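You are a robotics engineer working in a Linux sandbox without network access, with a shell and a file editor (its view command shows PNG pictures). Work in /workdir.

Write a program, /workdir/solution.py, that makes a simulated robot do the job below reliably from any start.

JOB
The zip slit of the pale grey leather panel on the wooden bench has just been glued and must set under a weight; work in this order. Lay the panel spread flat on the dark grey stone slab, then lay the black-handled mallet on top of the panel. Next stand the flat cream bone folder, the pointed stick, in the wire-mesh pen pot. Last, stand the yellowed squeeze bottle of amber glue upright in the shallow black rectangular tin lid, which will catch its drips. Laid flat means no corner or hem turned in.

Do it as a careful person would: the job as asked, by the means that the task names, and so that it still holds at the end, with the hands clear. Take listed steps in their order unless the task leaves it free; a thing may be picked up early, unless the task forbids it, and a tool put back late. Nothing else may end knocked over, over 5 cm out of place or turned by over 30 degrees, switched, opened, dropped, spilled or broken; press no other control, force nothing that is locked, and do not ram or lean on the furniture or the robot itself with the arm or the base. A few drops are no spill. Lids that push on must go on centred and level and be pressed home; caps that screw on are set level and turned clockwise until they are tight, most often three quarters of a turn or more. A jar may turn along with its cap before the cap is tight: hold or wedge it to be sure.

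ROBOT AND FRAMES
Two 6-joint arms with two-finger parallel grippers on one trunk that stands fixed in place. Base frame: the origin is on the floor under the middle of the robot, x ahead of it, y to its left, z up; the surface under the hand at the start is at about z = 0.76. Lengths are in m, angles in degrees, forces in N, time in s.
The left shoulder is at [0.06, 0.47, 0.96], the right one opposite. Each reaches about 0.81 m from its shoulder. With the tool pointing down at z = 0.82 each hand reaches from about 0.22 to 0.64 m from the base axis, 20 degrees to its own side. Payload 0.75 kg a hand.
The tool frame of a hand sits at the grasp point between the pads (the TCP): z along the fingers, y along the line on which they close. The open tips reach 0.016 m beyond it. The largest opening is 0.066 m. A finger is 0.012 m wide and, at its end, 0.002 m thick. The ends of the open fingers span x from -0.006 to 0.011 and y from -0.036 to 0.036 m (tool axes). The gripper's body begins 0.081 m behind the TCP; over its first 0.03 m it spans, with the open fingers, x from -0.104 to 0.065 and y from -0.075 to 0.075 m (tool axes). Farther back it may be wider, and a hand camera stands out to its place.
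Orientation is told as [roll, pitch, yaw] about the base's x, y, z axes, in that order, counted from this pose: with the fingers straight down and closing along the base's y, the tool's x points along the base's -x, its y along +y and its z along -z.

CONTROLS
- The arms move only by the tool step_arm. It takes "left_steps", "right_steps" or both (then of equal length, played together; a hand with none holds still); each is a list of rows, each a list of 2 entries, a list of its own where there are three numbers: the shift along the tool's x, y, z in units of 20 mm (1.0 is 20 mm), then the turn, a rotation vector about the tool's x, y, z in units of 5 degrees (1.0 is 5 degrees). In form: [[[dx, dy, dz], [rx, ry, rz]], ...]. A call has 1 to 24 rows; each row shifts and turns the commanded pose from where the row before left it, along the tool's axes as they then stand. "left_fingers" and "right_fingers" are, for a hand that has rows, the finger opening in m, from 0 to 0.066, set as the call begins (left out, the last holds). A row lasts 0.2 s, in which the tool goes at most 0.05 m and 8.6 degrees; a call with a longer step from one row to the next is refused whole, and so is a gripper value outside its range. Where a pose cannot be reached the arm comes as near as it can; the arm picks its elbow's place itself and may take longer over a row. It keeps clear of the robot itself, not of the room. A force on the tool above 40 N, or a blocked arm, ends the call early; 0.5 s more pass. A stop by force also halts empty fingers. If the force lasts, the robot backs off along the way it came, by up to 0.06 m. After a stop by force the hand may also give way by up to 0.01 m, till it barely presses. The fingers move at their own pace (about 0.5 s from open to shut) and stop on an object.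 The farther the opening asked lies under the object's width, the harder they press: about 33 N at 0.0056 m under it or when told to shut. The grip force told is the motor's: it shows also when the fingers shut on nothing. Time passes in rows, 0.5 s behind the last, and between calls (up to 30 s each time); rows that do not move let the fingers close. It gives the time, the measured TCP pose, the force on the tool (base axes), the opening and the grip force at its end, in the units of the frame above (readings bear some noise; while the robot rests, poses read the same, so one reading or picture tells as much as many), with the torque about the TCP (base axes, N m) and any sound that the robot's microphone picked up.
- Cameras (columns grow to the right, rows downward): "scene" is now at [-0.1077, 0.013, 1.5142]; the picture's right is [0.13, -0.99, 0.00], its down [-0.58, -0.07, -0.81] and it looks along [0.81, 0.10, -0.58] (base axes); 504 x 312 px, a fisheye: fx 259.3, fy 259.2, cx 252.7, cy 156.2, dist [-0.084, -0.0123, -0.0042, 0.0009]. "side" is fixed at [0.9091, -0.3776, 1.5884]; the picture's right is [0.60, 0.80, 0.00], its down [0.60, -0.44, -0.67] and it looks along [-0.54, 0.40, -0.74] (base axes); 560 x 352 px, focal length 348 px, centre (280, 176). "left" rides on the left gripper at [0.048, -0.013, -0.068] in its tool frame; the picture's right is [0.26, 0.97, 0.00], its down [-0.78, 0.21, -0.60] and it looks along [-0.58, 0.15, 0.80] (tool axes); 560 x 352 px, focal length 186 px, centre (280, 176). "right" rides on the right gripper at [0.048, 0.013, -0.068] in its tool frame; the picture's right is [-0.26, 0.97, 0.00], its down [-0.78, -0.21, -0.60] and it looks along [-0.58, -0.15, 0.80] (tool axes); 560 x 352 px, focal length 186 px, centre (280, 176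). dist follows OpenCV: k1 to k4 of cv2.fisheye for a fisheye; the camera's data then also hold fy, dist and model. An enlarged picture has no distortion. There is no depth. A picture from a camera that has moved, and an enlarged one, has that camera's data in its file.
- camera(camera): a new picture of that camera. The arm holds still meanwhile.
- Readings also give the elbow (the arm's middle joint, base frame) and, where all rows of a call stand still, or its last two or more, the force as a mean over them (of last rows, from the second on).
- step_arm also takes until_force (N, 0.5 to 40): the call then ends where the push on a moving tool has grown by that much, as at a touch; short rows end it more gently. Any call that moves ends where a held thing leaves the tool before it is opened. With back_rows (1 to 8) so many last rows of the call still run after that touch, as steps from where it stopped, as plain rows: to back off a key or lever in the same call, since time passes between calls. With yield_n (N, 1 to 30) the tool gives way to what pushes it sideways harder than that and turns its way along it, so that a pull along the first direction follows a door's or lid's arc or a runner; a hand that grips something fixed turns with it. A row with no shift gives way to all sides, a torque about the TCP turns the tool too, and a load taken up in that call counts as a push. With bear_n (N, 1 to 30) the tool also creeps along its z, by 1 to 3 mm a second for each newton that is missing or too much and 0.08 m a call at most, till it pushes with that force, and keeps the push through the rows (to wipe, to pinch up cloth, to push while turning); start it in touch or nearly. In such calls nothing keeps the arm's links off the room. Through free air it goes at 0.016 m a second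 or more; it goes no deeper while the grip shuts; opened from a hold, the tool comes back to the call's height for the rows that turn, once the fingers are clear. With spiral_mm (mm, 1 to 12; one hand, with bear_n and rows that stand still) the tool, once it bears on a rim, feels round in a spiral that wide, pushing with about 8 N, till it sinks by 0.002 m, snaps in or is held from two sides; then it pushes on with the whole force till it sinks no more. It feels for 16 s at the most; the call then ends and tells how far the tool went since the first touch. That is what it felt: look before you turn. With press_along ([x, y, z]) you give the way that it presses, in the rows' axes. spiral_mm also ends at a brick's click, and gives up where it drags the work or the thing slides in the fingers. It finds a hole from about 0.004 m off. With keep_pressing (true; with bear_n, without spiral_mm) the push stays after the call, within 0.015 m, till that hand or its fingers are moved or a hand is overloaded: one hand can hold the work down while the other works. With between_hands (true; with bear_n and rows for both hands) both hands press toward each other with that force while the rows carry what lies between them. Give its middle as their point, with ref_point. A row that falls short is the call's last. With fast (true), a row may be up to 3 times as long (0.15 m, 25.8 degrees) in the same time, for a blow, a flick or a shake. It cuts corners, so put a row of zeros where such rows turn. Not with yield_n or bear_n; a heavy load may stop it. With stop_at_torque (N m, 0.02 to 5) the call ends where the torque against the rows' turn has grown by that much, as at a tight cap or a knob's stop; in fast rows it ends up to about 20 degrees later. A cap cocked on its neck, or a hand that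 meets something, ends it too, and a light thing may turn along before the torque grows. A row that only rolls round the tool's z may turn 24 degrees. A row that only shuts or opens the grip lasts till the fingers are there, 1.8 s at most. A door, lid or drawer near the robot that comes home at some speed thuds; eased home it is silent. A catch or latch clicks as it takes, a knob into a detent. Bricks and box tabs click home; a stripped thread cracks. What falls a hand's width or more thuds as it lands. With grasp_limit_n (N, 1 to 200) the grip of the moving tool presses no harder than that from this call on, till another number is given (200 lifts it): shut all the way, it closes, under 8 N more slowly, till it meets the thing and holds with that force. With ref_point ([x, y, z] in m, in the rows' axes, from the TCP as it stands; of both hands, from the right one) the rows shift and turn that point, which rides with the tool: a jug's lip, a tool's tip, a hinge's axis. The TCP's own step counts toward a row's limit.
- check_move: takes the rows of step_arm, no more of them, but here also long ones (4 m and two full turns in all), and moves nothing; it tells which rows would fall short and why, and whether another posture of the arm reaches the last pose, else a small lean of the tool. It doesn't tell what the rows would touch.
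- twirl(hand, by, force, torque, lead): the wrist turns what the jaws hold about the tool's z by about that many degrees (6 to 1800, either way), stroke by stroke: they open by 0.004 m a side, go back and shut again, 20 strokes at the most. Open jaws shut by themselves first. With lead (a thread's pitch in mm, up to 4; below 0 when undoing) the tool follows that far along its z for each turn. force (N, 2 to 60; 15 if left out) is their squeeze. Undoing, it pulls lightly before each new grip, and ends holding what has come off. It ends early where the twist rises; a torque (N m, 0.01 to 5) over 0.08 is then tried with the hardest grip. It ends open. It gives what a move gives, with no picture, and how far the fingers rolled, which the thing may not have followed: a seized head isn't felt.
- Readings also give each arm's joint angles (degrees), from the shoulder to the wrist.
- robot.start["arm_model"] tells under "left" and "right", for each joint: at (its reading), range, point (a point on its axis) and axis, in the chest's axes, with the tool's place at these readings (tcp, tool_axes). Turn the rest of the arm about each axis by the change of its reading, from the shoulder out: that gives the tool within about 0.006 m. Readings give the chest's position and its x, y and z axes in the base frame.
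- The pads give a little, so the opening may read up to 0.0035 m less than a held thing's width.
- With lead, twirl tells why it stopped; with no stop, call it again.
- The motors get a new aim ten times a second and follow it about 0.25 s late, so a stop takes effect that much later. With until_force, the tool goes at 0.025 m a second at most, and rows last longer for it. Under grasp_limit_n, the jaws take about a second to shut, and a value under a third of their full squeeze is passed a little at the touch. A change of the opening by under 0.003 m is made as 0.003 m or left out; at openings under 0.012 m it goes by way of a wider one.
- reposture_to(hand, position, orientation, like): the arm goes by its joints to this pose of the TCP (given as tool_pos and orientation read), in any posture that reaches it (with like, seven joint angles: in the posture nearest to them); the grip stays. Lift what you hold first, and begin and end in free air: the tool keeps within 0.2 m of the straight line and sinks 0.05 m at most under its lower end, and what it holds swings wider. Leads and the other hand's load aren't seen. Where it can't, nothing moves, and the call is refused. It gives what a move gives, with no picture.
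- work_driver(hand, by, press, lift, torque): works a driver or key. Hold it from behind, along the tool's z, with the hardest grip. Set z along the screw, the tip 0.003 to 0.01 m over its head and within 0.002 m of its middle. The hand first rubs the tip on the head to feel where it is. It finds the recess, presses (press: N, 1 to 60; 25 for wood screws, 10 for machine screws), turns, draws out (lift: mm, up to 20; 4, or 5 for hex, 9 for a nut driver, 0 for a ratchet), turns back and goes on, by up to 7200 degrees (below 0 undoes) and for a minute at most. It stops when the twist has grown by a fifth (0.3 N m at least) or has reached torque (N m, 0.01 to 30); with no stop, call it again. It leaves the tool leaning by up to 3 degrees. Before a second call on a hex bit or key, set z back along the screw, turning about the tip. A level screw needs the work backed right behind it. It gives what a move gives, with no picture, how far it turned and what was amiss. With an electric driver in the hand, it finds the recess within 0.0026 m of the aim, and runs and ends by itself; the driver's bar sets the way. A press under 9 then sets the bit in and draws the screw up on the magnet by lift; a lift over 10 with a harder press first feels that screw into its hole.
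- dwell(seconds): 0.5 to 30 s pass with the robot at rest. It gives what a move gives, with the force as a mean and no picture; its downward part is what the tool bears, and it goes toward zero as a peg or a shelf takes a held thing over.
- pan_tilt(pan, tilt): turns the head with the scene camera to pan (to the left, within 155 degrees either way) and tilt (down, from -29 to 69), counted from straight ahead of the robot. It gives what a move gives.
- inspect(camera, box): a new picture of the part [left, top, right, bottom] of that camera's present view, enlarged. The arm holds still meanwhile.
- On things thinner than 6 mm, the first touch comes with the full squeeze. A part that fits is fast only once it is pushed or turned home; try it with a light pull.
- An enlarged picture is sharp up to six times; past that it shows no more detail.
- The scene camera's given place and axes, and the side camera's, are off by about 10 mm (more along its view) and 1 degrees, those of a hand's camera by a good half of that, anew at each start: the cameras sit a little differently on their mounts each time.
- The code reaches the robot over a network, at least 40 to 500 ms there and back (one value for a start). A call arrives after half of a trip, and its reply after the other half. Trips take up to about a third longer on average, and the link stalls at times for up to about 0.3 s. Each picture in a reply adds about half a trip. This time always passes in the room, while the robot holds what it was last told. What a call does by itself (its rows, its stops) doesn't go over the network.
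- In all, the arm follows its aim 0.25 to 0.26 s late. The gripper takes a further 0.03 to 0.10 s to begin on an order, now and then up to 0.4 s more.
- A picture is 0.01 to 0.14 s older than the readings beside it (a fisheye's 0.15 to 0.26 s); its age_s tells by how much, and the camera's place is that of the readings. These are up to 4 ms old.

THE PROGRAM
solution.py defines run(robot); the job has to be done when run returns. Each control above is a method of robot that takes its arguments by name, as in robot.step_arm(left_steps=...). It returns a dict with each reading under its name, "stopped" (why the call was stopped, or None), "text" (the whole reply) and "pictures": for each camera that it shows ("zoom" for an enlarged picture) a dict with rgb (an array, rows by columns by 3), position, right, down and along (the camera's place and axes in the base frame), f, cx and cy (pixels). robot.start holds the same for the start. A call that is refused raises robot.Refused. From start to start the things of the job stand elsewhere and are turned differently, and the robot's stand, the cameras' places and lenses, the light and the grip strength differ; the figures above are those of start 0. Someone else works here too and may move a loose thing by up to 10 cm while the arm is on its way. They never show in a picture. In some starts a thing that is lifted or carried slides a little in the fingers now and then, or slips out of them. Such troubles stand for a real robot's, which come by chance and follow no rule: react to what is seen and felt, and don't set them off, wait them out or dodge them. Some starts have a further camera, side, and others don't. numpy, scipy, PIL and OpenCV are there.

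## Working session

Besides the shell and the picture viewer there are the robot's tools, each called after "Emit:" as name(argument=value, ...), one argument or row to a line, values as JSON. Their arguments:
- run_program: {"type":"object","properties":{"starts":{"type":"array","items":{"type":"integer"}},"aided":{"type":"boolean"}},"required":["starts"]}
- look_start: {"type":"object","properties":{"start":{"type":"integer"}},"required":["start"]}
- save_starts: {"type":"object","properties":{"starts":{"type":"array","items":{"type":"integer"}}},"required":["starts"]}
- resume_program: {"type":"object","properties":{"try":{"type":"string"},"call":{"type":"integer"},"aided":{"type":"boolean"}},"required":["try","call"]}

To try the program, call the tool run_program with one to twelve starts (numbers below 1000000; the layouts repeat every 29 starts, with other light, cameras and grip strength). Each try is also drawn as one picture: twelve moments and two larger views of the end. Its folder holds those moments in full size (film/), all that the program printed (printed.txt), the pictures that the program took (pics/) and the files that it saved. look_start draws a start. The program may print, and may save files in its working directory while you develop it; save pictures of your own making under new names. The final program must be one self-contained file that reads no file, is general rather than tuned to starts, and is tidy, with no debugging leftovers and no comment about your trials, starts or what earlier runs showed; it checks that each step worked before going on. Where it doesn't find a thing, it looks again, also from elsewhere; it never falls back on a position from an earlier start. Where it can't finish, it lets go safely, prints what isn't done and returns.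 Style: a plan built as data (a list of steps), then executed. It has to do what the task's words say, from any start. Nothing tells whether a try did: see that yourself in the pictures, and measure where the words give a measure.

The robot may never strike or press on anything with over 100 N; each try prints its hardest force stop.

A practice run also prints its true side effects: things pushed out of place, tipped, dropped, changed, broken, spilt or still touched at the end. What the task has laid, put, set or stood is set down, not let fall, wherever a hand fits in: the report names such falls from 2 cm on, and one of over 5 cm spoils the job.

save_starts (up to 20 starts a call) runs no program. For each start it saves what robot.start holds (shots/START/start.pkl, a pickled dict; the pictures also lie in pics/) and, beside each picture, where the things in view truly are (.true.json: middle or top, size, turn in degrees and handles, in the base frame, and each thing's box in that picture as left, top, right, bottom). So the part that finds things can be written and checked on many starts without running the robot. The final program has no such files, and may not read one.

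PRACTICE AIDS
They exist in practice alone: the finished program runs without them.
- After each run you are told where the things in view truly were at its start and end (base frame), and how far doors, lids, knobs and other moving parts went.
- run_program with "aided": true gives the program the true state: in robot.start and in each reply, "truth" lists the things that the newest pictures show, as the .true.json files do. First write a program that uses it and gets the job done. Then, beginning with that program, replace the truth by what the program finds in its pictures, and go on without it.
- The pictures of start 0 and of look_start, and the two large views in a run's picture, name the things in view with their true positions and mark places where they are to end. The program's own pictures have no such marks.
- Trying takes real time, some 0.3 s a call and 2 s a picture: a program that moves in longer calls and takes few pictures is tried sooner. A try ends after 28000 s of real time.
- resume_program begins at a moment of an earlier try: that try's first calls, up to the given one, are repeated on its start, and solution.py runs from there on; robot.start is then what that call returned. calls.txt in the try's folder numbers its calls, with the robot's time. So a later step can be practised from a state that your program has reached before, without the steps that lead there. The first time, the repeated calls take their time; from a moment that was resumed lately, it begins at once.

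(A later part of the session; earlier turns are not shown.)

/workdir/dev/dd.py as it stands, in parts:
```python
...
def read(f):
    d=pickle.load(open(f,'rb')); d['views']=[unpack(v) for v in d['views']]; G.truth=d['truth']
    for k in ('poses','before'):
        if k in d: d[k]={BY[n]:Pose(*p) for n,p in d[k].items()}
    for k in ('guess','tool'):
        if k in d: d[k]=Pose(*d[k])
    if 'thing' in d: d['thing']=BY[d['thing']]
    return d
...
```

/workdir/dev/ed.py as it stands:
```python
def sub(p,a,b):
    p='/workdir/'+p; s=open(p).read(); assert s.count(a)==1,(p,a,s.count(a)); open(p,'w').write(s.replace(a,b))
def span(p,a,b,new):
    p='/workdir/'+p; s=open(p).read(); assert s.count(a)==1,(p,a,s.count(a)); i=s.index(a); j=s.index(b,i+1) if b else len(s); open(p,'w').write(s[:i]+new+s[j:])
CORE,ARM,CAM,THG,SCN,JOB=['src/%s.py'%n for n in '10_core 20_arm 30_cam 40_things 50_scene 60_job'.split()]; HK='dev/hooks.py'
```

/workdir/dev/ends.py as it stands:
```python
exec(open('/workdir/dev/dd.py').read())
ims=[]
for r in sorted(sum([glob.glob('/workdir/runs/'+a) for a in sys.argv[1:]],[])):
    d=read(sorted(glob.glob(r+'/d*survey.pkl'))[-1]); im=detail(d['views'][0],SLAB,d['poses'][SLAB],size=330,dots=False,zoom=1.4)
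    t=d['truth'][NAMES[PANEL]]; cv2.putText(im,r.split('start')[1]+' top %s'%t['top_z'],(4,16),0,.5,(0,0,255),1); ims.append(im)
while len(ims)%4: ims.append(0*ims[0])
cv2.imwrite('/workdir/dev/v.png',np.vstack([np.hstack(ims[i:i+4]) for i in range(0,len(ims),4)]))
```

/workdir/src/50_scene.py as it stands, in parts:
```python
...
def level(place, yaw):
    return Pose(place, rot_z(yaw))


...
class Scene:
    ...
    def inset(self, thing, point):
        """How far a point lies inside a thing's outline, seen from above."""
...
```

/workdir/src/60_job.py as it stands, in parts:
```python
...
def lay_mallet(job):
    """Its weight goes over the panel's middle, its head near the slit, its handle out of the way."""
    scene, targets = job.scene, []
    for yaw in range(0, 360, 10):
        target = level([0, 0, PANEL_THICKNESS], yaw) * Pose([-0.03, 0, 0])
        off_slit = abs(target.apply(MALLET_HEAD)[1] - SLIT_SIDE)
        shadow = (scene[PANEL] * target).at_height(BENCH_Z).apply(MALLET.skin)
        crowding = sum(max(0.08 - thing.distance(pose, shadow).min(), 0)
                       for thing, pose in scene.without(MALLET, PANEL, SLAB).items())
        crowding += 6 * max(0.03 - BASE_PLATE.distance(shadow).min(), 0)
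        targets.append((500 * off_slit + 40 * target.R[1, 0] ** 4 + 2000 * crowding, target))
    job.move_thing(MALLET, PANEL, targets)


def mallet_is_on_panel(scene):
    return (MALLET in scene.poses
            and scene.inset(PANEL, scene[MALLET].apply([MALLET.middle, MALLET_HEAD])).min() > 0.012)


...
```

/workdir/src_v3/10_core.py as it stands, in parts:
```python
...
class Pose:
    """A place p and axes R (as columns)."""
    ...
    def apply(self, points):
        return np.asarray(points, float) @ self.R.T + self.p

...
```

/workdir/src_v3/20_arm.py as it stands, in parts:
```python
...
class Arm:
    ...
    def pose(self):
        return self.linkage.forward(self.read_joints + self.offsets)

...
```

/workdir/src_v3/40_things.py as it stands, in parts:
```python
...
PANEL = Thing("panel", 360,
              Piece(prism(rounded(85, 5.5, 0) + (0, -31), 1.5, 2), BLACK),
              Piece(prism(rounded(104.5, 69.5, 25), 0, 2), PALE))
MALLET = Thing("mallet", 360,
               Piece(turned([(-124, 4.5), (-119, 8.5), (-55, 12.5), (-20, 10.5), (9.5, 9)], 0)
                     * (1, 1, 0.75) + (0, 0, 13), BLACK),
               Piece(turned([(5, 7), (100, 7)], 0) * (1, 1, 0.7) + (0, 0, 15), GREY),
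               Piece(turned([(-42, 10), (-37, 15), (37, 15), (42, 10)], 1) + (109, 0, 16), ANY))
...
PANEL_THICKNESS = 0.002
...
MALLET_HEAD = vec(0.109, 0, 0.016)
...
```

```bash
cd /workdir && cat dev/t1.py && cat src/*.py dev/hooks.py dev/t1.py > solution.py && python -c "import ast;ast.parse(open('solution.py').read())"
```

```text
def tweak():
    G.opt.update(snap=0,moves=1)
```

Emit:
run_program(
  starts=[60,67,65,75,72,66],
  aided=true,
)

```text
start 60: the program ran to its end; ended at 355 s after 272 calls; force stops 0; side effects: none; picture: runs/036_start60/film.png
truly, at the start (base frame, m): bag panel in work middle [0.33, -0.367, 0.761], its own corners [[0.241, -0.284, 0.761], [0.272, -0.473, 0.762], [0.403, -0.452, 0.761], [0.372, -0.263, 0.761]], 100% lying open; granite slab top [0.399, -0.026, 0.789], turned 106.0 degrees; two-faced mallet middle [0.729, -0.295, 0.772], turned 97.0 degrees; blunt bone folder middle [0.303, 0.179, 0.763], turned 25.0 degrees; pen pot top [0.518, 0.162, 0.764], turned -162.0 degrees; used glue bottle middle [0.618, -0.136, 0.819], turned 174.0 degrees; ink pad lid top [0.465, -0.38, 0.764], turned -90.0 degrees; granite slab middle [0.399, -0.026, 0.775], turned 106.0 degrees; pen pot middle [0.518, 0.162, 0.809], turned -162.0 degrees; nozzle cap of the used glue bottle middle [0.618, -0.136, 0.898], turned 174.0 degrees; lift-off lid of the ink pad middle [0.465, -0.38, 0.765], turned -90.0 degrees; pad of work tickets middle [0.68, 0.135, 0.763], turned -84.0 degrees
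truly, at the end (base frame, m): bag panel in work middle [0.413, -0.024, 0.791], its own corners [[0.319, 0.052, 0.792], [0.364, -0.134, 0.791], [0.492, -0.103, 0.791], [0.447, 0.083, 0.792]], 100% lying open; granite slab top [0.399, -0.026, 0.789], turned 106.0 degrees; two-faced mallet middle [0.425, -0.046, 0.803], turned 44.0 degrees; blunt bone folder middle [0.525, 0.138, 0.837], turned 110.0 degrees; pen pot top [0.518, 0.162, 0.764], turned -162.0 degrees; used glue bottle middle [0.465, -0.381, 0.823], turned 99.0 degrees; ink pad lid top [0.465, -0.38, 0.764], turned -90.0 degrees; nozzle cap of the used glue bottle middle [0.465, -0.381, 0.901], turned 99.0 degrees; lift-off lid of the ink pad middle [0.465, -0.38, 0.765], turned -90.0 degrees
truly, parts that move: drying fan vanes turns from 0 (shut) to 180 (open) degrees: 0 at the start, 0 to 0 on the way, 0 at the end
The job is done.

start 67: the program ran to its end; ended at 284 s after 235 calls; force stops 0; side effects: none; picture: runs/036_start67/film.png
truly, at the start (base frame, m): bag panel in work middle [0.28, -0.317, 0.761], its own corners [[0.191, -0.234, 0.761], [0.222, -0.423, 0.762], [0.353, -0.402, 0.761], [0.322, -0.213, 0.761]], 100% lying open; granite slab top [0.35, -0.07, 0.789], turned -90.0 degrees; two-faced mallet middle [0.714, -0.247, 0.772], turned 71.0 degrees; blunt bone folder middle [0.307, 0.21, 0.763], turned -104.0 degrees; pen pot top [0.532, 0.144, 0.764], turned 74.0 degrees; used glue bottle middle [0.586, -0.086, 0.819], turned 38.0 degrees; ink pad lid top [0.399, -0.316, 0.764], turned 88.0 degrees; granite slab middle [0.35, -0.07, 0.775], turned -90.0 degrees; pen pot middle [0.532, 0.144, 0.809], turned 74.0 degrees; nozzle cap of the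 used glue bottle middle [0.586, -0.086, 0.898], turned 38.0 degrees; lift-off lid of the ink pad middle [0.399, -0.316, 0.765], turned 88.0 degrees; pad of work tickets middle [0.63, 0.185, 0.763], turned -84.0 degrees; pencil middle [0.58, 0.36, 0.764], turned -80.0 degrees
truly, at the end (base frame, m): bag panel in work middle [0.361, -0.073, 0.791], its own corners [[0.291, 0.025, 0.79], [0.284, -0.167, 0.791], [0.417, -0.17, 0.791], [0.419, 0.022, 0.791]], 100% lying open; granite slab top [0.35, -0.07, 0.789], turned -90.0 degrees; two-faced mallet middle [0.338, -0.046, 0.803], turned -151.0 degrees; blunt bone folder middle [0.559, 0.139, 0.837], turned 164.0 degrees; pen pot top [0.533, 0.144, 0.764], turned 73.0 degrees; used glue bottle middle [0.397, -0.319, 0.823], turned -29.0 degrees; ink pad lid top [0.399, -0.316, 0.764], turned 88.0 degrees; nozzle cap of the used glue bottle middle [0.397, -0.319, 0.901], turned -29.0 degrees; lift-off lid of the ink pad middle [0.399, -0.316, 0.765], turned 88.0 degrees; glue brush middle [0.335, -0.776, 0.765], turned -87.0 degrees; lid of the glue pot middle [0.36, -0.85, 0.818], turned -90.0 degrees
truly, parts that move: drying fan vanes turns from 0 (shut) to 180 (open) degrees: 0 at the start, 0 to 0 on the way, 0 at the end
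The job is done.

start 65: the program ran to its end; ended at 386 s after 326 calls; force stops 2, the hardest at 40 N; side effects: none; picture: runs/036_start65/film.png
truly, at the start (base frame, m): bag panel in work middle [0.33, -0.267, 0.761], its own corners [[0.241, -0.184, 0.761], [0.272, -0.373, 0.762], [0.403, -0.352, 0.761], [0.372, -0.163, 0.761]], 100% lying open; granite slab top [0.402, -0.045, 0.789], turned 177.0 degrees; two-faced mallet middle [0.688, -0.061, 0.772], turned 112.0 degrees; blunt bone folder middle [0.29, 0.239, 0.763], turned -113.0 degrees; pen pot top [0.445, 0.148, 0.764], turned 99.0 degrees; used glue bottle middle [0.683, 0.123, 0.819], turned 66.0 degrees; ink pad lid top [0.549, -0.333, 0.764], turned 168.0 degrees; pen pot middle [0.445, 0.148, 0.809], turned 99.0 degrees; granite slab middle [0.402, -0.045, 0.775], turned 177.0 degrees; lift-off lid of the ink pad middle [0.549, -0.333, 0.765], turned 168.0 degrees; nozzle cap of the used glue bottle middle [0.683, 0.123, 0.898], turned 66.0 degrees
truly, at the end (base frame, m): bag panel in work middle [0.414, -0.041, 0.791], its own corners [[0.349, 0.06, 0.79], [0.333, -0.131, 0.791], [0.465, -0.14, 0.791], [0.477, 0.051, 0.791]], 100% lying open; granite slab top [0.402, -0.045, 0.789], turned 177.0 degrees; two-faced mallet middle [0.389, -0.014, 0.803], turned -153.0 degrees; blunt bone folder middle [0.447, 0.139, 0.827], turned 114.0 degrees; used glue bottle middle [0.546, -0.336, 0.823], turned -63.0 degrees; ink pad lid top [0.549, -0.333, 0.764], turned 168.0 degrees; nozzle cap of the used glue bottle middle [0.546, -0.336, 0.901], turned -63.0 degrees; glue brush middle [0.385, -0.726, 0.765], turned -87.0 degrees; lid of the glue pot middle [0.41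, -0.8, 0.818], turned -90.0 degrees; glue pot middle [0.41, -0.8, 0.791], turned -90.0 degrees; lift-off lid of the ink pad middle [0.549, -0.333, 0.765], turned 168.0 degrees
The job is done.

start 75: the program ran to its end; ended at 364 s after 332 calls; force stops 0; side effects: none; picture: runs/036_start75/film.png
truly, at the start (base frame, m): bag panel in work middle [0.33, -0.217, 0.761], its own corners [[0.241, -0.134, 0.761], [0.272, -0.323, 0.762], [0.403, -0.302, 0.761], [0.372, -0.113, 0.761]], 100% lying open; granite slab top [0.358, 0.102, 0.789], turned -160.0 degrees; two-faced mallet middle [0.674, -0.053, 0.772], turned 89.0 degrees; blunt bone folder middle [0.437, 0.259, 0.763], turned 2.0 degrees; used glue bottle middle [0.558, 0.266, 0.819], turned -85.0 degrees; ink pad lid top [0.542, -0.32, 0.764], turned 109.0 degrees; nozzle cap of the used glue bottle middle [0.558, 0.266, 0.898], turned -85.0 degrees; pen pot middle [0.456, 0.339, 0.809], turned 160.0 degrees; granite slab middle [0.358, 0.102, 0.775], turned -160.0 degrees; lift-off lid of the ink pad middle [0.542, -0.32, 0.765], turned 109.0 degrees; pad of work tickets middle [0.68, 0.285, 0.763], turned -84.0 degrees
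truly, at the end (base frame, m): bag panel in work middle [0.355, 0.095, 0.791], its own corners [[0.267, 0.178, 0.79], [0.298, -0.012, 0.791], [0.428, 0.011, 0.791], [0.395, 0.2, 0.791]], 100% lying open; granite slab top [0.358, 0.102, 0.789], turned -160.0 degrees; two-faced mallet middle [0.329, 0.12, 0.803], turned -140.0 degrees; blunt bone folder middle [0.479, 0.324, 0.837], turned 136.0 degrees; pen pot top [0.457, 0.339, 0.764], turned 159.0 degrees; used glue bottle middle [0.542, -0.324, 0.823], turned 111.0 degrees; ink pad lid top [0.542, -0.32, 0.764], turned 109.0 degrees; glue brush middle [0.385, -0.676, 0.765], turned -87.0 degrees; pen pot middle [0.457, 0.339, 0.809], turned 159.0 degrees; lid of the glue pot middle [0.41, -0.75, 0.818], turned -90.0 degrees; nozzle cap of the used glue bottle middle [0.542, -0.324, 0.901], turned 111.0 degrees; glue pot middle [0.41, -0.75, 0.791], turned -90.0 degrees; nozzle cap of the new glue bottle middle [0.55, -0.75, 0.898], turned -70.0 degrees; steel star stamp middle [0.38, -0.819, 0.767], turned -90.0 degrees; lift-off lid of the ink pad middle [0.542, -0.32, 0.765], turned 109.0 degrees
The job is done.

start 72: the program ran to its end; ended at 469 s after 555 calls; force stops 0; side effects: none; picture: runs/036_start72/film.png
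truly, at the start (base frame, m): bag panel in work middle [0.33, -0.217, 0.761], its own corners [[0.241, -0.134, 0.761], [0.272, -0.323, 0.762], [0.403, -0.302, 0.761], [0.372, -0.113, 0.761]], 100% lying open; granite slab top [0.401, 0.009, 0.789], turned -88.0 degrees; two-faced mallet middle [0.678, -0.161, 0.772], turned 14.0 degrees; blunt bone folder middle [0.331, 0.145, 0.763], turned 7.0 degrees; pen pot top [0.524, 0.27, 0.764], turned 180.0 degrees; used glue bottle middle [0.612, 0.051, 0.819], turned 10.0 degrees; ink pad lid top [0.464, -0.193, 0.764], turned -89.0 degrees; granite slab middle [0.401, 0.009, 0.775], turned -88.0 degrees; lift-off lid of the ink pad middle [0.464, -0.193, 0.765], turned -89.0 degrees; nozzle cap of the used glue bottle middle [0.612, 0.051, 0.898], turned 10.0 degrees; pen pot middle [0.524, 0.27, 0.809], turned 180.0 degrees
truly, at the end (base frame, m): bag panel in work middle [0.406, 0.009, 0.791], its own corners [[0.331, 0.103, 0.791], [0.335, -0.089, 0.792], [0.467, -0.085, 0.791], [0.459, 0.106, 0.791]], 100% lying open; granite slab top [0.401, 0.009, 0.789], turned -88.0 degrees; two-faced mallet middle [0.423, 0.028, 0.803], turned 131.0 degrees; blunt bone folder middle [0.331, 0.145, 0.763], turned 7.0 degrees; pen pot top [0.524, 0.27, 0.764], turned 180.0 degrees; used glue bottle middle [0.612, 0.051, 0.819], turned 10.0 degrees; ink pad lid top [0.464, -0.193, 0.764], turned -89.0 degrees; glue brush middle [0.385, -0.676, 0.765], turned -87.0 degrees; lid of the glue pot middle [0.41, -0.75, 0.818], turned -90.0 degrees; glue pot middle [0.41, -0.75, 0.791], turned -90.0 degrees; nozzle cap of the new glue bottle middle [0.55, -0.75, 0.898], turned -70.0 degrees; steel star stamp middle [0.38, -0.819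, 0.767], turned -90.0 degrees; pen pot middle [0.524, 0.27, 0.809], turned 180.0 degrees
Not done: lay the mallet on the panel; stand the bone folder in the pen pot; stand the glue bottle in the tin lid.

start 66: the program ran to its end; ended at 318 s after 300 calls; force stops 0; side effects: none; picture: runs/036_start66/film.png
truly, at the start (base frame, m): bag panel in work middle [0.33, -0.317, 0.761], its own corners [[0.241, -0.234, 0.761], [0.272, -0.423, 0.762], [0.403, -0.402, 0.761], [0.372, -0.213, 0.761]], 100% lying open; granite slab top [0.349, -0.057, 0.789], turned -55.0 degrees; two-faced mallet middle [0.744, -0.24, 0.772], turned 42.0 degrees; blunt bone folder middle [0.357, 0.139, 0.763], turned 4.0 degrees; pen pot top [0.547, 0.128, 0.764], turned -98.0 degrees; used glue bottle middle [0.683, 0.004, 0.819], turned 128.0 degrees; ink pad lid top [0.465, -0.33, 0.764], turned -90.0 degrees; granite slab middle [0.349, -0.057, 0.775], turned -55.0 degrees; pen pot middle [0.547, 0.128, 0.809], turned -98.0 degrees; nozzle cap of the used glue bottle middle [0.683, 0.004, 0.898], turned 128.0 degrees; lift-off lid of the ink pad middle [0.465, -0.33, 0.765], turned -90.0 degrees; pad of work tickets middle [0.68, 0.185, 0.763], turned -84.0 degrees
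truly, at the end (base frame, m): bag panel in work middle [0.352, -0.053, 0.791], its own corners [[0.237, -0.016, 0.796], [0.345, -0.174, 0.791], [0.454, -0.099, 0.791], [0.345, 0.059, 0.791]], 100% lying open; granite slab top [0.349, -0.057, 0.789], turned -55.0 degrees; two-faced mallet middle [0.353, -0.087, 0.803], turned 16.0 degrees; blunt bone folder middle [0.557, 0.102, 0.837], turned 102.0 degrees; pen pot top [0.548, 0.127, 0.764], turned -99.0 degrees; used glue bottle middle [0.466, -0.33, 0.823], turned -166.0 degrees; ink pad lid top [0.465, -0.33, 0.764], turned -90.0 degrees; nozzle cap of the used glue bottle middle [0.466, -0.33, 0.901], turned -166.0 degrees; lift-off lid of the ink pad middle [0.465, -0.33, 0.765], turned -90.0 degrees; glue brush middle [0.385, -0.776, 0.765], turned -87.0 degrees; lid of the glue pot middle [0.41, -0.85, 0.818], turned -90.0 degrees
truly, parts that move: drying fan vanes turns from 0 (shut) to 180 (open) degrees: 0 at the start, 0 to 0 on the way, 0 at the end
While trying to lay the mallet on the panel: the mallet is not in the right hand.
While trying to stand the bone folder in the pen pot: stopped in row 1 (left hand): the held thing left the tool.
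The job is done.
```

```bash
cd /workdir && cat dev/hooks.py | head -120; grep -v "^  " runs/036_start72/log.txt | cut -c1-230 | head -90
```

```text
# ======== development hooks (never part of the final program)
import pickle, time, os, json
np.set_printoptions(precision=1,suppress=True,linewidth=200)
NAMES={SLAB:'granite slab',PANEL:'bag panel in work',LID:'lift-off lid of the ink pad',POT:'pen pot',BOTTLE:'used glue bottle',MALLET:'two-faced mallet',FOLDER:'blunt bone folder'}
class G: truth={}; t=0; n=0; robot=None; side=None; k=0; opt={}
def log(*a):
    with open('log.txt','a') as f: print('%.0f'%G.t,*a,file=f)
class Spy:
    def __init__(s,r): s.r=r; s.start=r.start; s.Refused=r.Refused; s.see(r.start)
    def see(s,rep):
        for t in rep.get('truth',[]):
            if 'centre' in t: G.truth[t['name']]=t
        G.t=rep.get('time',G.t)
        x=[l for l in rep.get('text','').split('\n') if l.startswith(('sound','heard','stopped','note')) or 'short' in l or 'thud' in l]
        if x: log('   !',' '.join(x)[:170])
    def __getattr__(s,n):
        def f(**k):
            rep=getattr(s.r,n)(**k); s.see(rep); return rep
        return f
def save(rgb,name):
    G.n+=1; cv2.imwrite('s%02d_%s.png'%(G.n,name),np.ascontiguousarray(rgb[:,:,::-1]))
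def snap(P,name,half=60):
    c=G.side
    if c is None or not G.opt.get('snap'): return
    u,v=View.of(c).project(np.array(P,float)); H,W=c['rgb'].shape[:2]
    u=np.clip(u,half,W-half); v=np.clip(v,half*.63,H-half*.63)
    save(G.robot.inspect(camera='side',box=[int(u-half),int(v-half*.62),int(u+half),int(v+half*.62)])['pictures']['zoom']['rgb'],name)
def versus(thing,P):
    if thing.name=='panel': thing=PANEL
    t=G.truth.get(NAMES[thing])
    if not t: return ''
    mid={PANEL:(0,-.006,.001),BOTTLE:(0,0,.059),MALLET:(0,0,.012),POT:(0,0,.049),FOLDER:(0,0,.0035)}.get(thing,thing.middle)
    d=1000*(P.apply(mid)-t['centre']); tl=np.degrees(np.arccos(np.clip(P.R[2,2],-1,1)))
    if thing is PANEL:
        o=np.array(t['own_corners']); return 'err %s %.1f top %s open %s cz %s'%(d,wrap(bearing(P.R[:,0])-90-bearing(o[2]+o[3]-o[0]-o[1])),t['top_z'],t['lies_open'],(1000*o[:,2]).astype(int))
    return 'err %s %.1f tilt %.0f/%s'%(d,wrap(bearing(P.R[:,0])-t['yaw'],min(90,thing.period)),tl,t['tilt'])
_fit=fit
def fit(thing,pose,views,spread,*r):
    P,sup=_fit(thing,pose,views,spread,*r); G.k+=1
    if len(views)>1 or sup<0.85 or thing.name in [t.name for t in G.opt.get('step',())]:
        log('  fit#%d'%G.k,thing.name,len(views),'held' if spread is not RESTING else '','%.2f'%sup,(1000*P.p).round(),'%.0f'%bearing(P.R[:,0]),versus(thing,P))
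    return P,sup
def pack(v): return dict(rgb=cv2.imencode('.png',np.uint8(v.rgb))[1],pose=(v.pose.p,v.pose.R),K=v.K,balls=v.arm_balls)
def dump(name,scene,**k):
    G.n+=1; pickle.dump(dict(k,poses={t.name:(p.p,p.R) for t,p in scene.poses.items()},truth=G.truth),open('d%03d_%s.pkl'%(G.n,name),'wb'))
_views_of=Scene.views_of
def views_of(s,thing,pose,arm):
    vs=_views_of(s,thing,pose,arm); P=arm.pose
    dump(thing.name.split()[-1],s,thing=thing.name,guess=(pose.p,pose.R),tool=(P.p,P.R),opening=arm.opening,squeeze=arm.squeeze,views=[pack(v) for v in vs]); return vs
Scene.views_of=views_of
_gs=Scene.grip_seen
def grip_seen(s,thing,arm,grip):
    r=_gs(s,thing,arm,grip); log('  HELD',thing.name,'before:',versus(thing,arm.pose*grip.inverse()),'after:',versus(thing,arm.pose*r.inverse()),'w%.1f'%(1000*arm.opening)); return r
Scene.grip_seen=grip_seen
_survey=Scene.survey
def survey(s,*a,**k):
    before={t.name:(p.p,p.R) for t,p in s.poses.items()}; t=time.process_time(); r=_survey(s,*a,**k)
    dump('survey',s,before=before,views=[pack(s.top_view)]); log('survey d%d missing'%G.n,[t.name for t in THINGS if t not in s.poses],'cpu %.0f'%(time.process_time()-t)); return r
Scene.survey=survey
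def state(a): return '%s %s F%s w%.1f'%(a.side[0],1000*a.pose.p,a.force.round(),1000*a.opening)
_follow=Arm.follow
def follow(a,poses,**o):
    try: return _follow(a,poses,**o)
    finally:
        if G.opt.get('moves') and poses: log('   mv',len(poses),state(a),'off',1000*(a.pose.p-poses[-1].p),'%.1f'%a.pose.gap(poses[-1])[1],'e%d'%a.read_joints[2])
        if a.squeeze>5 and G.opt.get('snap',0)>1: snap(a.pose.p,'mv')
        if G.opt.get('watch') and POT in G.opt.get('step',()): G.robot.camera(camera=a.side); log('     ',*[(G.truth[NAMES[t]]['centre'],G.truth[NAMES[t]]['tilt']) for t in (POT,FOLDER)])
Arm.follow=follow
_fingers=Arm.fingers
def fingers(a,w,**o):
    b=state(a); r=_fingers(a,w,**o); log('  fingers',b,'->',state(a)); snap(a.pose.p,'open' if w else 'shut'); return r
Arm.fingers=fingers
_play=Arm.play
def play(a,rows,opening=None,**o):
    D=G.opt.get('drop',{}); t=G.opt.get('step',[0])[0]
    if a.holding and D.get(t) and opening is None:
        run=np.cumsum([0.02*np.linalg.norm(r[0]) for r in rows]); k=int(np.searchsorted(run,D[t][0]))
        if D[t][0]<0:
            P=a.pose; k=len(rows); run=run*0
            for i,(d,w) in enumerate(rows):
                P=P*Pose(0.02*np.array(d),rot_about(5*np.array(w)))
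                if np.hypot(*(P.p-G.truth[NAMES[G.opt['step'][1]]]['centre'])[:2])<-D[t][0]: k=i; break
        if k<len(rows):
            D[t].pop(0); _play(a,rows[:k],**o); _play(a,rows[k:k+2],a.opening+0.012,**o); a.opening=0; log('DROP',t.name,state(a)); snap(a.pose.p*(1,1,0)+(0,0,.8),'drop',90); return 'dropped on purpose'
        if rows: D[t][0]-=run[-1]
    return _play(a,rows,opening,**o)
Arm.play=play
_calibrate=calibrate
def calibrate(arms,eyes):
    f='/workdir/dev/cal/%s.npy'%G.key
    if os.path.exists(f) and not G.opt.get('recal'):
        x=np.load(f).reshape(5,6); eyes.head_error=x[0]
        for i,a in enumerate(arms): a.offsets,a.mount_error=x[1+2*i:3+2*i]
        move_both(arms,[rest_pose(a) for a in arms])
    else:
        _calibrate(arms,eyes); np.save(os.path.basename(f),np.hstack([eyes.head_error]+[v for a in arms for v in (a.offsets,a.mount_error)]))
    log('cal',eyes.head_error,*[a.offsets for a in arms])
_mg=match_grain
def match_grain(v,r):
    m=_mg(v,r); log('  grain',m and len(m[0])); return m
_carry_out=carry_out
def carry_out(job,step,*a,**k):
    G.opt['step']=step.things; log('STEP',step.what); r=_carry_out(job,step,*a,**k); log('STEP ->',r); return r
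_run=run
def run(robot):
    G.robot=Spy(robot); G.side=robot.start['pictures'].get('side'); G.key='_'.join(map(str,robot.start['left_tool_pos']))
    G.sid=json.load(open('/workdir/dev/ids.json')).get(G.key); t=time.time()
    if 'tweak' in globals(): tweak()
    _run(G.robot); log('wall',time.time()-t,'cpu',time.process_time())
9   grain 162
9   grain 179
13   grain 122
13   grain 96
18   grain 162
18   grain 173
25   grain 72
25   grain 49
31   grain 164
31   grain 173
36 cal [-3.3  1.   2.8 -0.4 -0.3  0.5] [-0.   0.3 -0.6  0.7  1.3 -1.7] [-1.7 -0.  -0.1  5.   0.3  2.4]
36 survey d1 missing [] cpu 10
36 STEP bring the panel onto the slab
51    mv 14 r [ 289.9 -183.9  952.7] F[ -7. -10.  -1.] w40.1 off [ 0.1 -1.7 -2.4] 1.1 e104
51   fit#8 panel 2  0.96 [ 322. -216.  760.] 99 err [-2.4  1.6  0. ] 0.3 top 0.763 open 1.0 cz [761 762 761 761]
52    mv 2 r [ 294.6 -136.1  941.1] F[ -7. -12.  -3.] w40.1 off [-0.9 -1.2  1.1] 0.5 e96
52   fit#9 panel 2  0.98 [ 322. -216.  760.] 99 err [-2.5  1.6  0. ] 0.2 top 0.763 open 1.0 cz [761 762 761 761]
54    mv 3 r [ 295.8 -133.7  828.7] F[1. 3. 6.] w40.1 off [0.2 1.2 1.2] 0.3 e104
54   fit#10 panel 2  0.99 [ 322. -216.  760.] 99 err [-2.4  1.6  0. ] 0.2 top 0.763 open 1.0 cz [761 762 761 761]
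55    mv 2 r [ 295.5 -134.4  807.9] F[1. 3. 6.] w40.1 off [-0.6  0.1 -1.6] 0.3 e105
55   fit#11 panel 2  0.96 [ 322. -217.  760.] 99 err [-2.3  1.4 -0. ] 0.2 top 0.763 open 1.0 cz [761 762 761 761]
56    mv 2 r [ 297.1 -134.5  788.6] F[1. 3. 5.] w40.1 off [ 0.8  0.1 -0.9] 0.4 e106
57    mv 2 r [ 296.7 -135.   782.3] F[2. 2. 5.] w40.1 off [ 0.4 -0.4 -0.2] 0.3 e105
58    mv 2 r [ 296.5 -134.8  779.1] F[2. 3. 6.] w40.1 off [ 0.2 -0.2  0.6] 0.3 e106
58   fit#12 slab 2 held 0.86 [400.  11. 760.] 2 err [-0.5  1.8  0.3] -0.0 tilt 0/0
70   fingers r [ 299.4 -131.8  775.9] F[-2. -2. 25.] w40.3 -> r [ 300.5 -130.   775.8] F[-2. -3. 21.] w5.5
73    mv 9 r [ 296.6 -138.5  867.3] F[-1.  0. -9.] w1.9 off [  0.3  -4.  -12.7] 1.8 e101
74    mv 2 r [ 296.2 -134.1  881.6] F[ 3.  3. -7.] w1.9 off [-0.   0.5  1.6] 0.1 e101
77    mv 11 r [387.7 -50.4 873.1] F[-12. -10.   2.] w1.9 off [-2.9  0.5  1.9] 0.7 e85
79    mv 8 r [390.1  38.2 840.3] F[-13. -18.   1.] w1.9 off [ 2.6 -0.8 -0.8] 0.5 e63
81    mv 5 r [386.2  69.  825.5] F[-14. -23.   2.] w1.9 off [-0.2 -0.1 -0.6] 0.3 e53
82    mv 2 r [384.5  68.4 809.4] F[-4. -5.  6.] w1.9 off [-1.9 -0.6 -0.8] 0.6 e53
84   fingers r [384.5  68.4 809.4] F[-4. -5.  6.] w1.9 -> r [383.6  68.7 807.4] F[-6. -9.  6.] w39.8
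84    mv 2 r [389.2  69.4 834.6] F[10. 16. -5.] w40.1 off [2.8 0.4 3.4] 0.7 e52
86   fingers r [389.2  69.4 834.6] F[10. 16. -5.] w40.1 -> r [389.7  69.6 838.8] F[-4. -5. -6.] w4.1
88    mv 4 r [386.8  67.4 812.3] F[3. 3. 6.] w4.1 off [ 0.4 -1.6 -5.9] 0.4 e54
89    mv 2 r [388.7  73.  810.7] F[-14. -22.   3.] w4.1 off [2.3 4.  3.5] 0.4 e52
102    mv 4 r [380.4  34.9 817.2] F[6. 9. 2.] w4.1 off [ -6.7 -13.8 -34.7] 4.0 e62
116    mv 20 r [ 244.2 -497.4 1056.2] F[ 5.  1. -5.] w4.1 off [-5.8  2.6  6.2] 1.8 e121
116   fit#13 slab 1  0.82 [400.  11. 760.] 2 err [-0.6  1.9  0.2] -0.0 tilt 0/0
116   fit#14 panel 1  0.00 [ 329. -216.  760.] 99 err [ -74.8 -198.5  -30. ] 6.7 top 0.798 open 1.0 cz [791 791 791 791]
116   fit#16 glue bottle 1  0.83 [612.  53. 760.] 1 err [ 0.2  2.4 -0. ] 0.0 tilt 0/0
116   fit#17 tin lid 1  0.84 [ 464. -192.  760.] 91 err [ 0.2  1.1 -0.2] 0.1 tilt 0/0
116   fit#20 panel 1  0.90 [400. -16. 790.] 94 err [-4.1  1.  -0. ] 1.0 top 0.798 open 1.0 cz [791 791 791 791]
116 survey d7 missing [] cpu 3
116 STEP -> True
116 STEP spread the panel flat on the slab
122    mv 11 r [ 350.  -145.   958.9] F[ -8. -10.  -1.] w40.1 off [ 2.3 -9.  -7.9] 1.6 e95
122   fit#21 panel 2  0.91 [402. -16. 790.] 92 err [-1.8  1.4 -0. ] -0.2 top 0.798 open 1.0 cz [791 791 791 791]
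124    mv 3 r [377.7 -26.5 940.5] F[-11. -17.  -3.] w40.1 off [-1.1  1.   0.5] 0.4 e67
124   fit#22 panel 2  0.86 [400. -17. 790.] 93 err [-4.2  0.8  0. ] 0.7 top 0.798 open 1.0 cz [791 791 791 791]
126    mv 3 r [377.4 -26.  857.1] F[1. 3. 6.] w40.1 off [-1.4  1.5 -0.2] 0.4 e75
126   fit#23 panel 2  0.77 [403. -17. 790.] 92 err [-1. -0.  0.] -0.7 top 0.798 open 1.0 cz [791 791 791 791]
127    mv 2 r [385.  -22.6 841.1] F[-10. -15.   2.] w40.1 off [0.9 2.4 1.4] 0.4 e74
127   fit#24 panel 2  0.92 [401. -17. 790.] 94 err [-2.9  0.7 -0. ] 1.5 top 0.798 open 1.0 cz [791 791 791 791]
128    mv 2 r [383.9 -24.2 818. ] F[1. 4. 6.] w40.1 off [-1.3 -2.  -2.1] 0.7 e75
129    mv 2 r [387.1 -19.2 814.9] F[-11. -14.   4.] w40.1 off [0.9 1.8 1.6] 0.6 e74
130    mv 3 r [387.6 -19.2 811. ] F[ -6. -11.   4.] w40.1 off [0.9 1.2 1.7] 0.4 e74
140    mv 7 r [387.8   1.5 806.8] F[-10. -17.   8.] w40.1 off [ 1.7 -6.4 -0.4] 0.5 e66
142    mv 4 r [375.6  -9.3 841.8] F[ 9. 14. -6.] w40.1 off [ -5.2  -3.6 -14. ] 1.9 e68
150    mv 17 r [ 247.1 -504.4 1050.5] F[ 2.  1. -8.] w40.1 off [-2.9 -4.4  0.5] 2.6 e121
150   fit#25 slab 1  0.96 [400.  11. 760.] 2 err [-0.6  1.9  0.2] -0.0 tilt 0/0
150   fit#27 glue bottle 1  0.83 [612.  53. 760.] 1 err [ 0.2  2.3 -0. ] -0.5 tilt 0/0
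150   fit#28 tin lid 1  0.84 [ 464. -192.  760.] 91 err [ 0.3  1.1 -0.2] 0.1 tilt 0/0
150   fit#31 panel 1  0.89 [394.  -3. 790.] 91 err [-4.1  1.6  0. ] 0.8 top 0.799 open 1.0 cz [791 791 791 791]
150 survey d12 missing [] cpu 1
155    mv 14 l [372.1  10.9 983.4] F[-11.  17.  -6.] w40.1 off [ 0.2  4.3 -6.6] 1.5 e54
155   fit#32 panel 2  0.90 [394.  -3. 790.] 91 err [-3.7  1.  -0. ] 0.7 top 0.799 open 1.0 cz [791 791 791 791]
157    mv 2 l [372.9   5.2 920.4] F[ 3. -2.  6.] w40.1 off [ 1.1 -1.4 -3.2] 0.6 e64
157   fit#33 panel 2  0.90 [394.  -3. 790.] 91 err [-4.1  1.1  0. ] 0.7 top 0.799 open 1.0 cz [791 791 791 791]
159    mv 2 l [373.    5.9 859. ] F[ 2. -3.  5.] w40.1 off [ 1.1 -0.7  1.7] 0.3 e70
159   fit#34 panel 2  0.96 [395.  -3. 790.] 91 err [-2.6  1.2 -0. ] 0.1 top 0.799 open 1.0 cz [791 791 791 791]
160    mv 2 l [374.2   3.9 839.8] F[ 1. -4.  6.] w40.1 off [-1.9 -0.2  0.1] 0.4 e71
160   fit#35 panel 2  0.94 [396.  -3. 790.] 91 err [-2.1  1.2 -0. ] -0.0 top 0.799 open 1.0 cz [791 791 791 791]
161    mv 2 l [380.5  -1.6 820.6] F[-11.  16.   3.] w40.1 off [ 0.8 -2.8  0.5] 0.5 e69
162    mv 2 l [381.1   1.6 810.1] F[-1.  1.  4.] w40.1 off [ 0.4  1.4 -3.2] 0.6 e69
163    mv 2 l [381.7   1.2 809.1] F[ 1. -1.  5.] w40.1 off [ 0.5  1.6 -0.3] 0.3 e69
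168    mv 4 l [385.6   6.  809.3] F[  7. -14.   3.] w39.8 off [-0.3 -6.9  0.5] 1.2 e71
169    mv 4 l [378.   20.5 841.4] F[ 11. -16.  -5.] w40.1 off [  0.1   6.5 -16.7] 2.0 e73
173    mv 17 l [ 248.9  505.1 1052.3] F[ 2. -1. -8.] w40.1 off [-1.1  5.1  2.3] 2.3 e121
173   fit#36 slab 1  0.78 [400.  11. 760.] 2 err [-0.6  1.8  0.2] -0.0 tilt 0/0
173   fit#39 tin lid 1  0.84 [ 464. -192.  760.] 91 err [ 0.2  1.1 -0.2] 0.1 tilt 0/0
173   fit#42 panel 1  0.88 [395.  10. 790.] 91 err [-4.5  1.3  0. ] 0.7 top 0.799 open 1.0 cz [791 791 791 791]
173 survey d17 missing [] cpu 1
173 STEP -> True
173 STEP lay the mallet on the panel
179    mv 14 r [ 603.2 -147.7  943.7] F[-15. -11.  -0.] w30.0 off [-0.9 -2.  -4.2] 1.3 e69
179   fit#43 mallet 2  0.89 [ 679. -158.  760.] 103 err [ 1.   2.7 -0. ] -0.6 tilt 0/2
180    mv 2 r [ 631.7 -117.3  906. ] F[-2. -1.  4.] w30.0 off [ 0.1  0.8 -3.9] 0.8 e60
180   fit#44 mallet 2  0.93 [ 679. -158.  760.] 103 err [ 0.9  2.5 -0. ] -0.6 tilt 0/2
```

View /workdir/runs/036_start72/film.png

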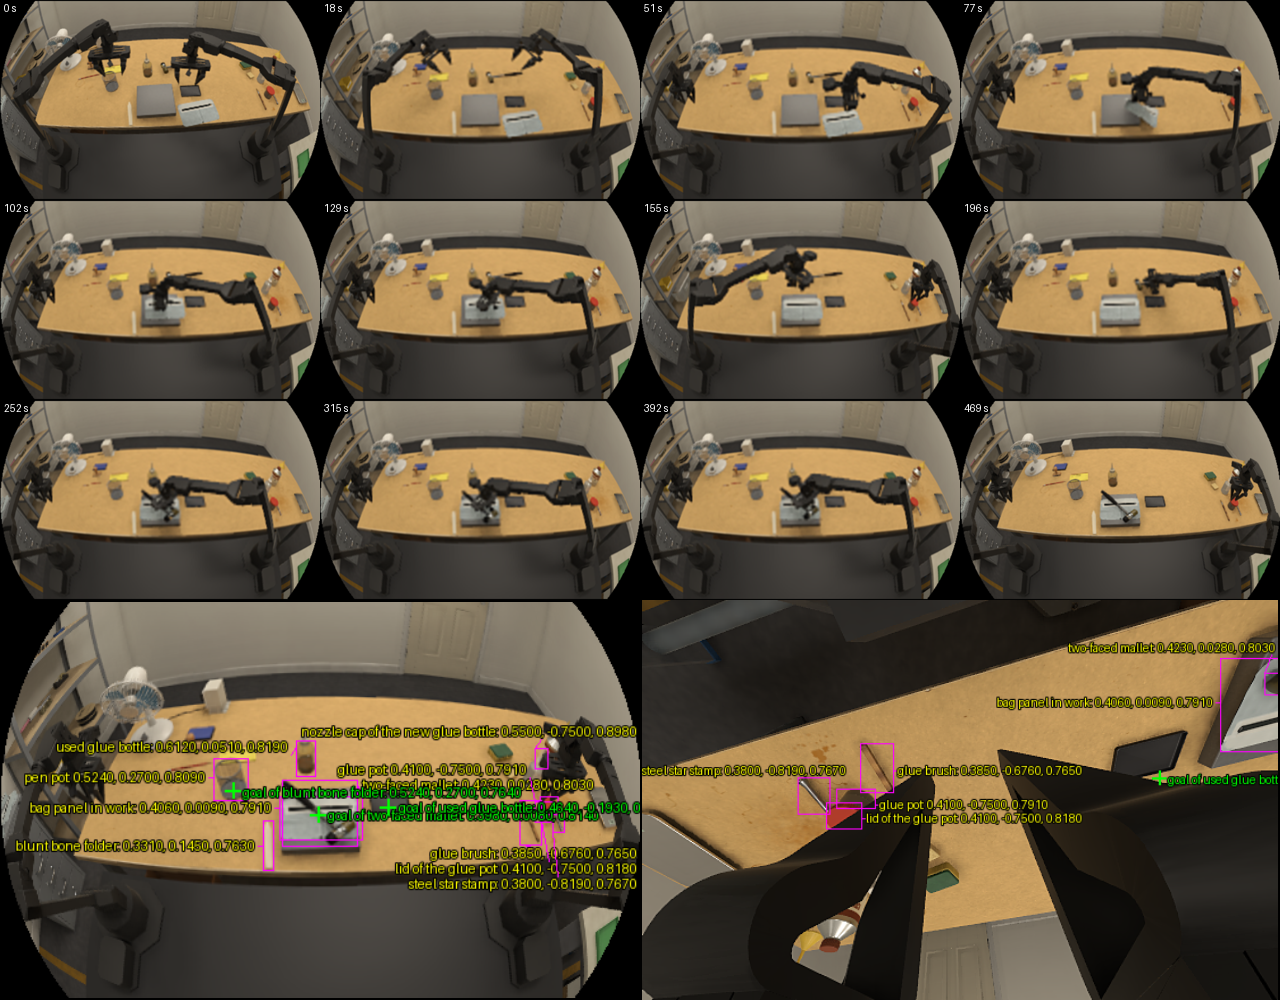

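```bash
cd /workdir && cat > /tmp/e.py <<'EOF'
exec(open('/workdir/dev/ed.py').read())
sub(JOB,'''    for yaw in range(0, 360, 10):
        target = level([0, 0, PANEL_THICKNESS], yaw) * Pose([-0.03, 0, 0])
''','''    for yaw, back in product(range(0, 360, 10), (0.03, 0.05)):
        target = level([0, 0, PANEL_THICKNESS], yaw) * Pose([-back, 0, 0])
        if mallet_inset(scene, scene[PANEL] * target) < 0.018:
            continue
''')
sub(JOB,'''        targets.append((500 * off_slit + 40 * target.R[1, 0] ** 4 + 2000 * crowding, target))
''','''        cost = 500 * (off_slit + back) + 40 * target.R[1, 0] ** 4 + 2000 * crowding
        targets.append((cost, target))
''')
sub(JOB,'''def mallet_is_on_panel(scene):
    return (MALLET in scene.poses
            and scene.inset(PANEL, scene[MALLET].apply([MALLET.middle, MALLET_HEAD])).min() > 0.012)
''','''def mallet_inset(scene, pose):
    """How far both the middle and the head of a mallet at this pose lie inside the panel's rim."""
    return scene.inset(PANEL, pose.apply([MALLET.middle, MALLET_HEAD])).min()


def mallet_is_on_panel(scene):
    return MALLET in scene.poses and mallet_inset(scene, scene[MALLET]) > 0.006
''')
EOF
python /tmp/e.py; grep -n -B3 -A3 '!' runs/036_start65/log.txt | cut -c1-200 | head -40; grep -n "HELD\|STEP" runs/036_start65/log.txt | cut -c1-200; python dev/ends.py '036*'
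```

```text
148-291   fit#79 tin lid 1 held 0.84 [ 545. -335.  760.] 169 err [-4.4 -1.7 -0.2] 0.6 tilt 0/0
149-291   fit#82 folder 1 held 0.40 [434. 132. 823.] 21 err [-10.1  -5.9  -2. ] -2.7 tilt 55/55
150-291 survey d36 missing [] cpu 1
151:305    ! stopped in row 22 (left hand): the force on the tool passed its limit at 40 N (the readings are from after the stop); the commanded pose is now the measured one
152:306    ! stopped in row 5 (left hand): the force on the tool passed its limit at 40 N (the readings are from after the stop); the commanded pose is now the measured one
153-311    mv 16 l [590.6 -78.1 895.8] F[-7.  7.  5.] w30.4 off [-1.9 -2.7 -8.8] 0.4 e41
154-311   fit#83 glue bottle 2 held 0.99 [595. -82. 781.] -30 err [-4.9 -0.6  0.8] -0.1 tilt 2/2
155-311   HELD glue bottle before: err [-4.1 -0.5  1.2] -0.2 tilt 0/2 after: err [-4.9 -0.6  0.8] -0.1 tilt 2/2 w30.4
13:41 STEP bring the panel onto the slab
44:117 STEP -> True
45:117 STEP spread the panel flat on the slab
64:161 STEP -> True
65:161 STEP lay the mallet on the panel
81:188   HELD mallet before: err [-3.7 -0.  -5.3] 0.1 tilt 2/2 after: err [-3.5 -0.2 -2.8] 0.1 tilt 3/2 w13.3
88:201   HELD mallet before: err [-7.  -0.  -2.5] 0.9 tilt 1/2 after: err [-5.7 -1.1 -2. ] 0.4 tilt 1/2 w13.3
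98:216 STEP -> True
99:216 STEP stand the bone folder in the pen pot
115:237   HELD folder before: err [-4.9  0.5 -0.6] -0.6 tilt 0/0 after: err [-4.8 -0.   0.2] -0.5 tilt 1/0 w17.4
121:251   HELD folder before: err [-4.8  1.  -0.2] -0.8 tilt 78/78 after: err [-3.6 -1.5 -0.9] -2.5 tilt 80/78 w17.4
130:266 STEP -> True
131:266 STEP stand the glue bottle in the tin lid
147:291   HELD glue bottle before: err [-6.3  0.6 -0.8] 0.0 tilt 1/1 after: err [-4.4 -0.3  0.6] 0.0 tilt 2/1 w30.7
155:311   HELD glue bottle before: err [-4.1 -0.5  1.2] -0.2 tilt 0/2 after: err [-4.9 -0.6  0.8] -0.1 tilt 2/2 w30.4
180:353   HELD glue bottle before: err [-2.5 -1.1 -0.6] 0.1 tilt 0/1 after: err [-4.4 -2.2  0. ] 0.1 tilt 3/1 w30.4
187:362   HELD glue bottle before: err [-6.  -1.4  1.3] -0.0 tilt 1/2 after: err [-4.7 -1.2  1. ] 0.0 tilt 2/2 w30.4
197:383 STEP -> True
```

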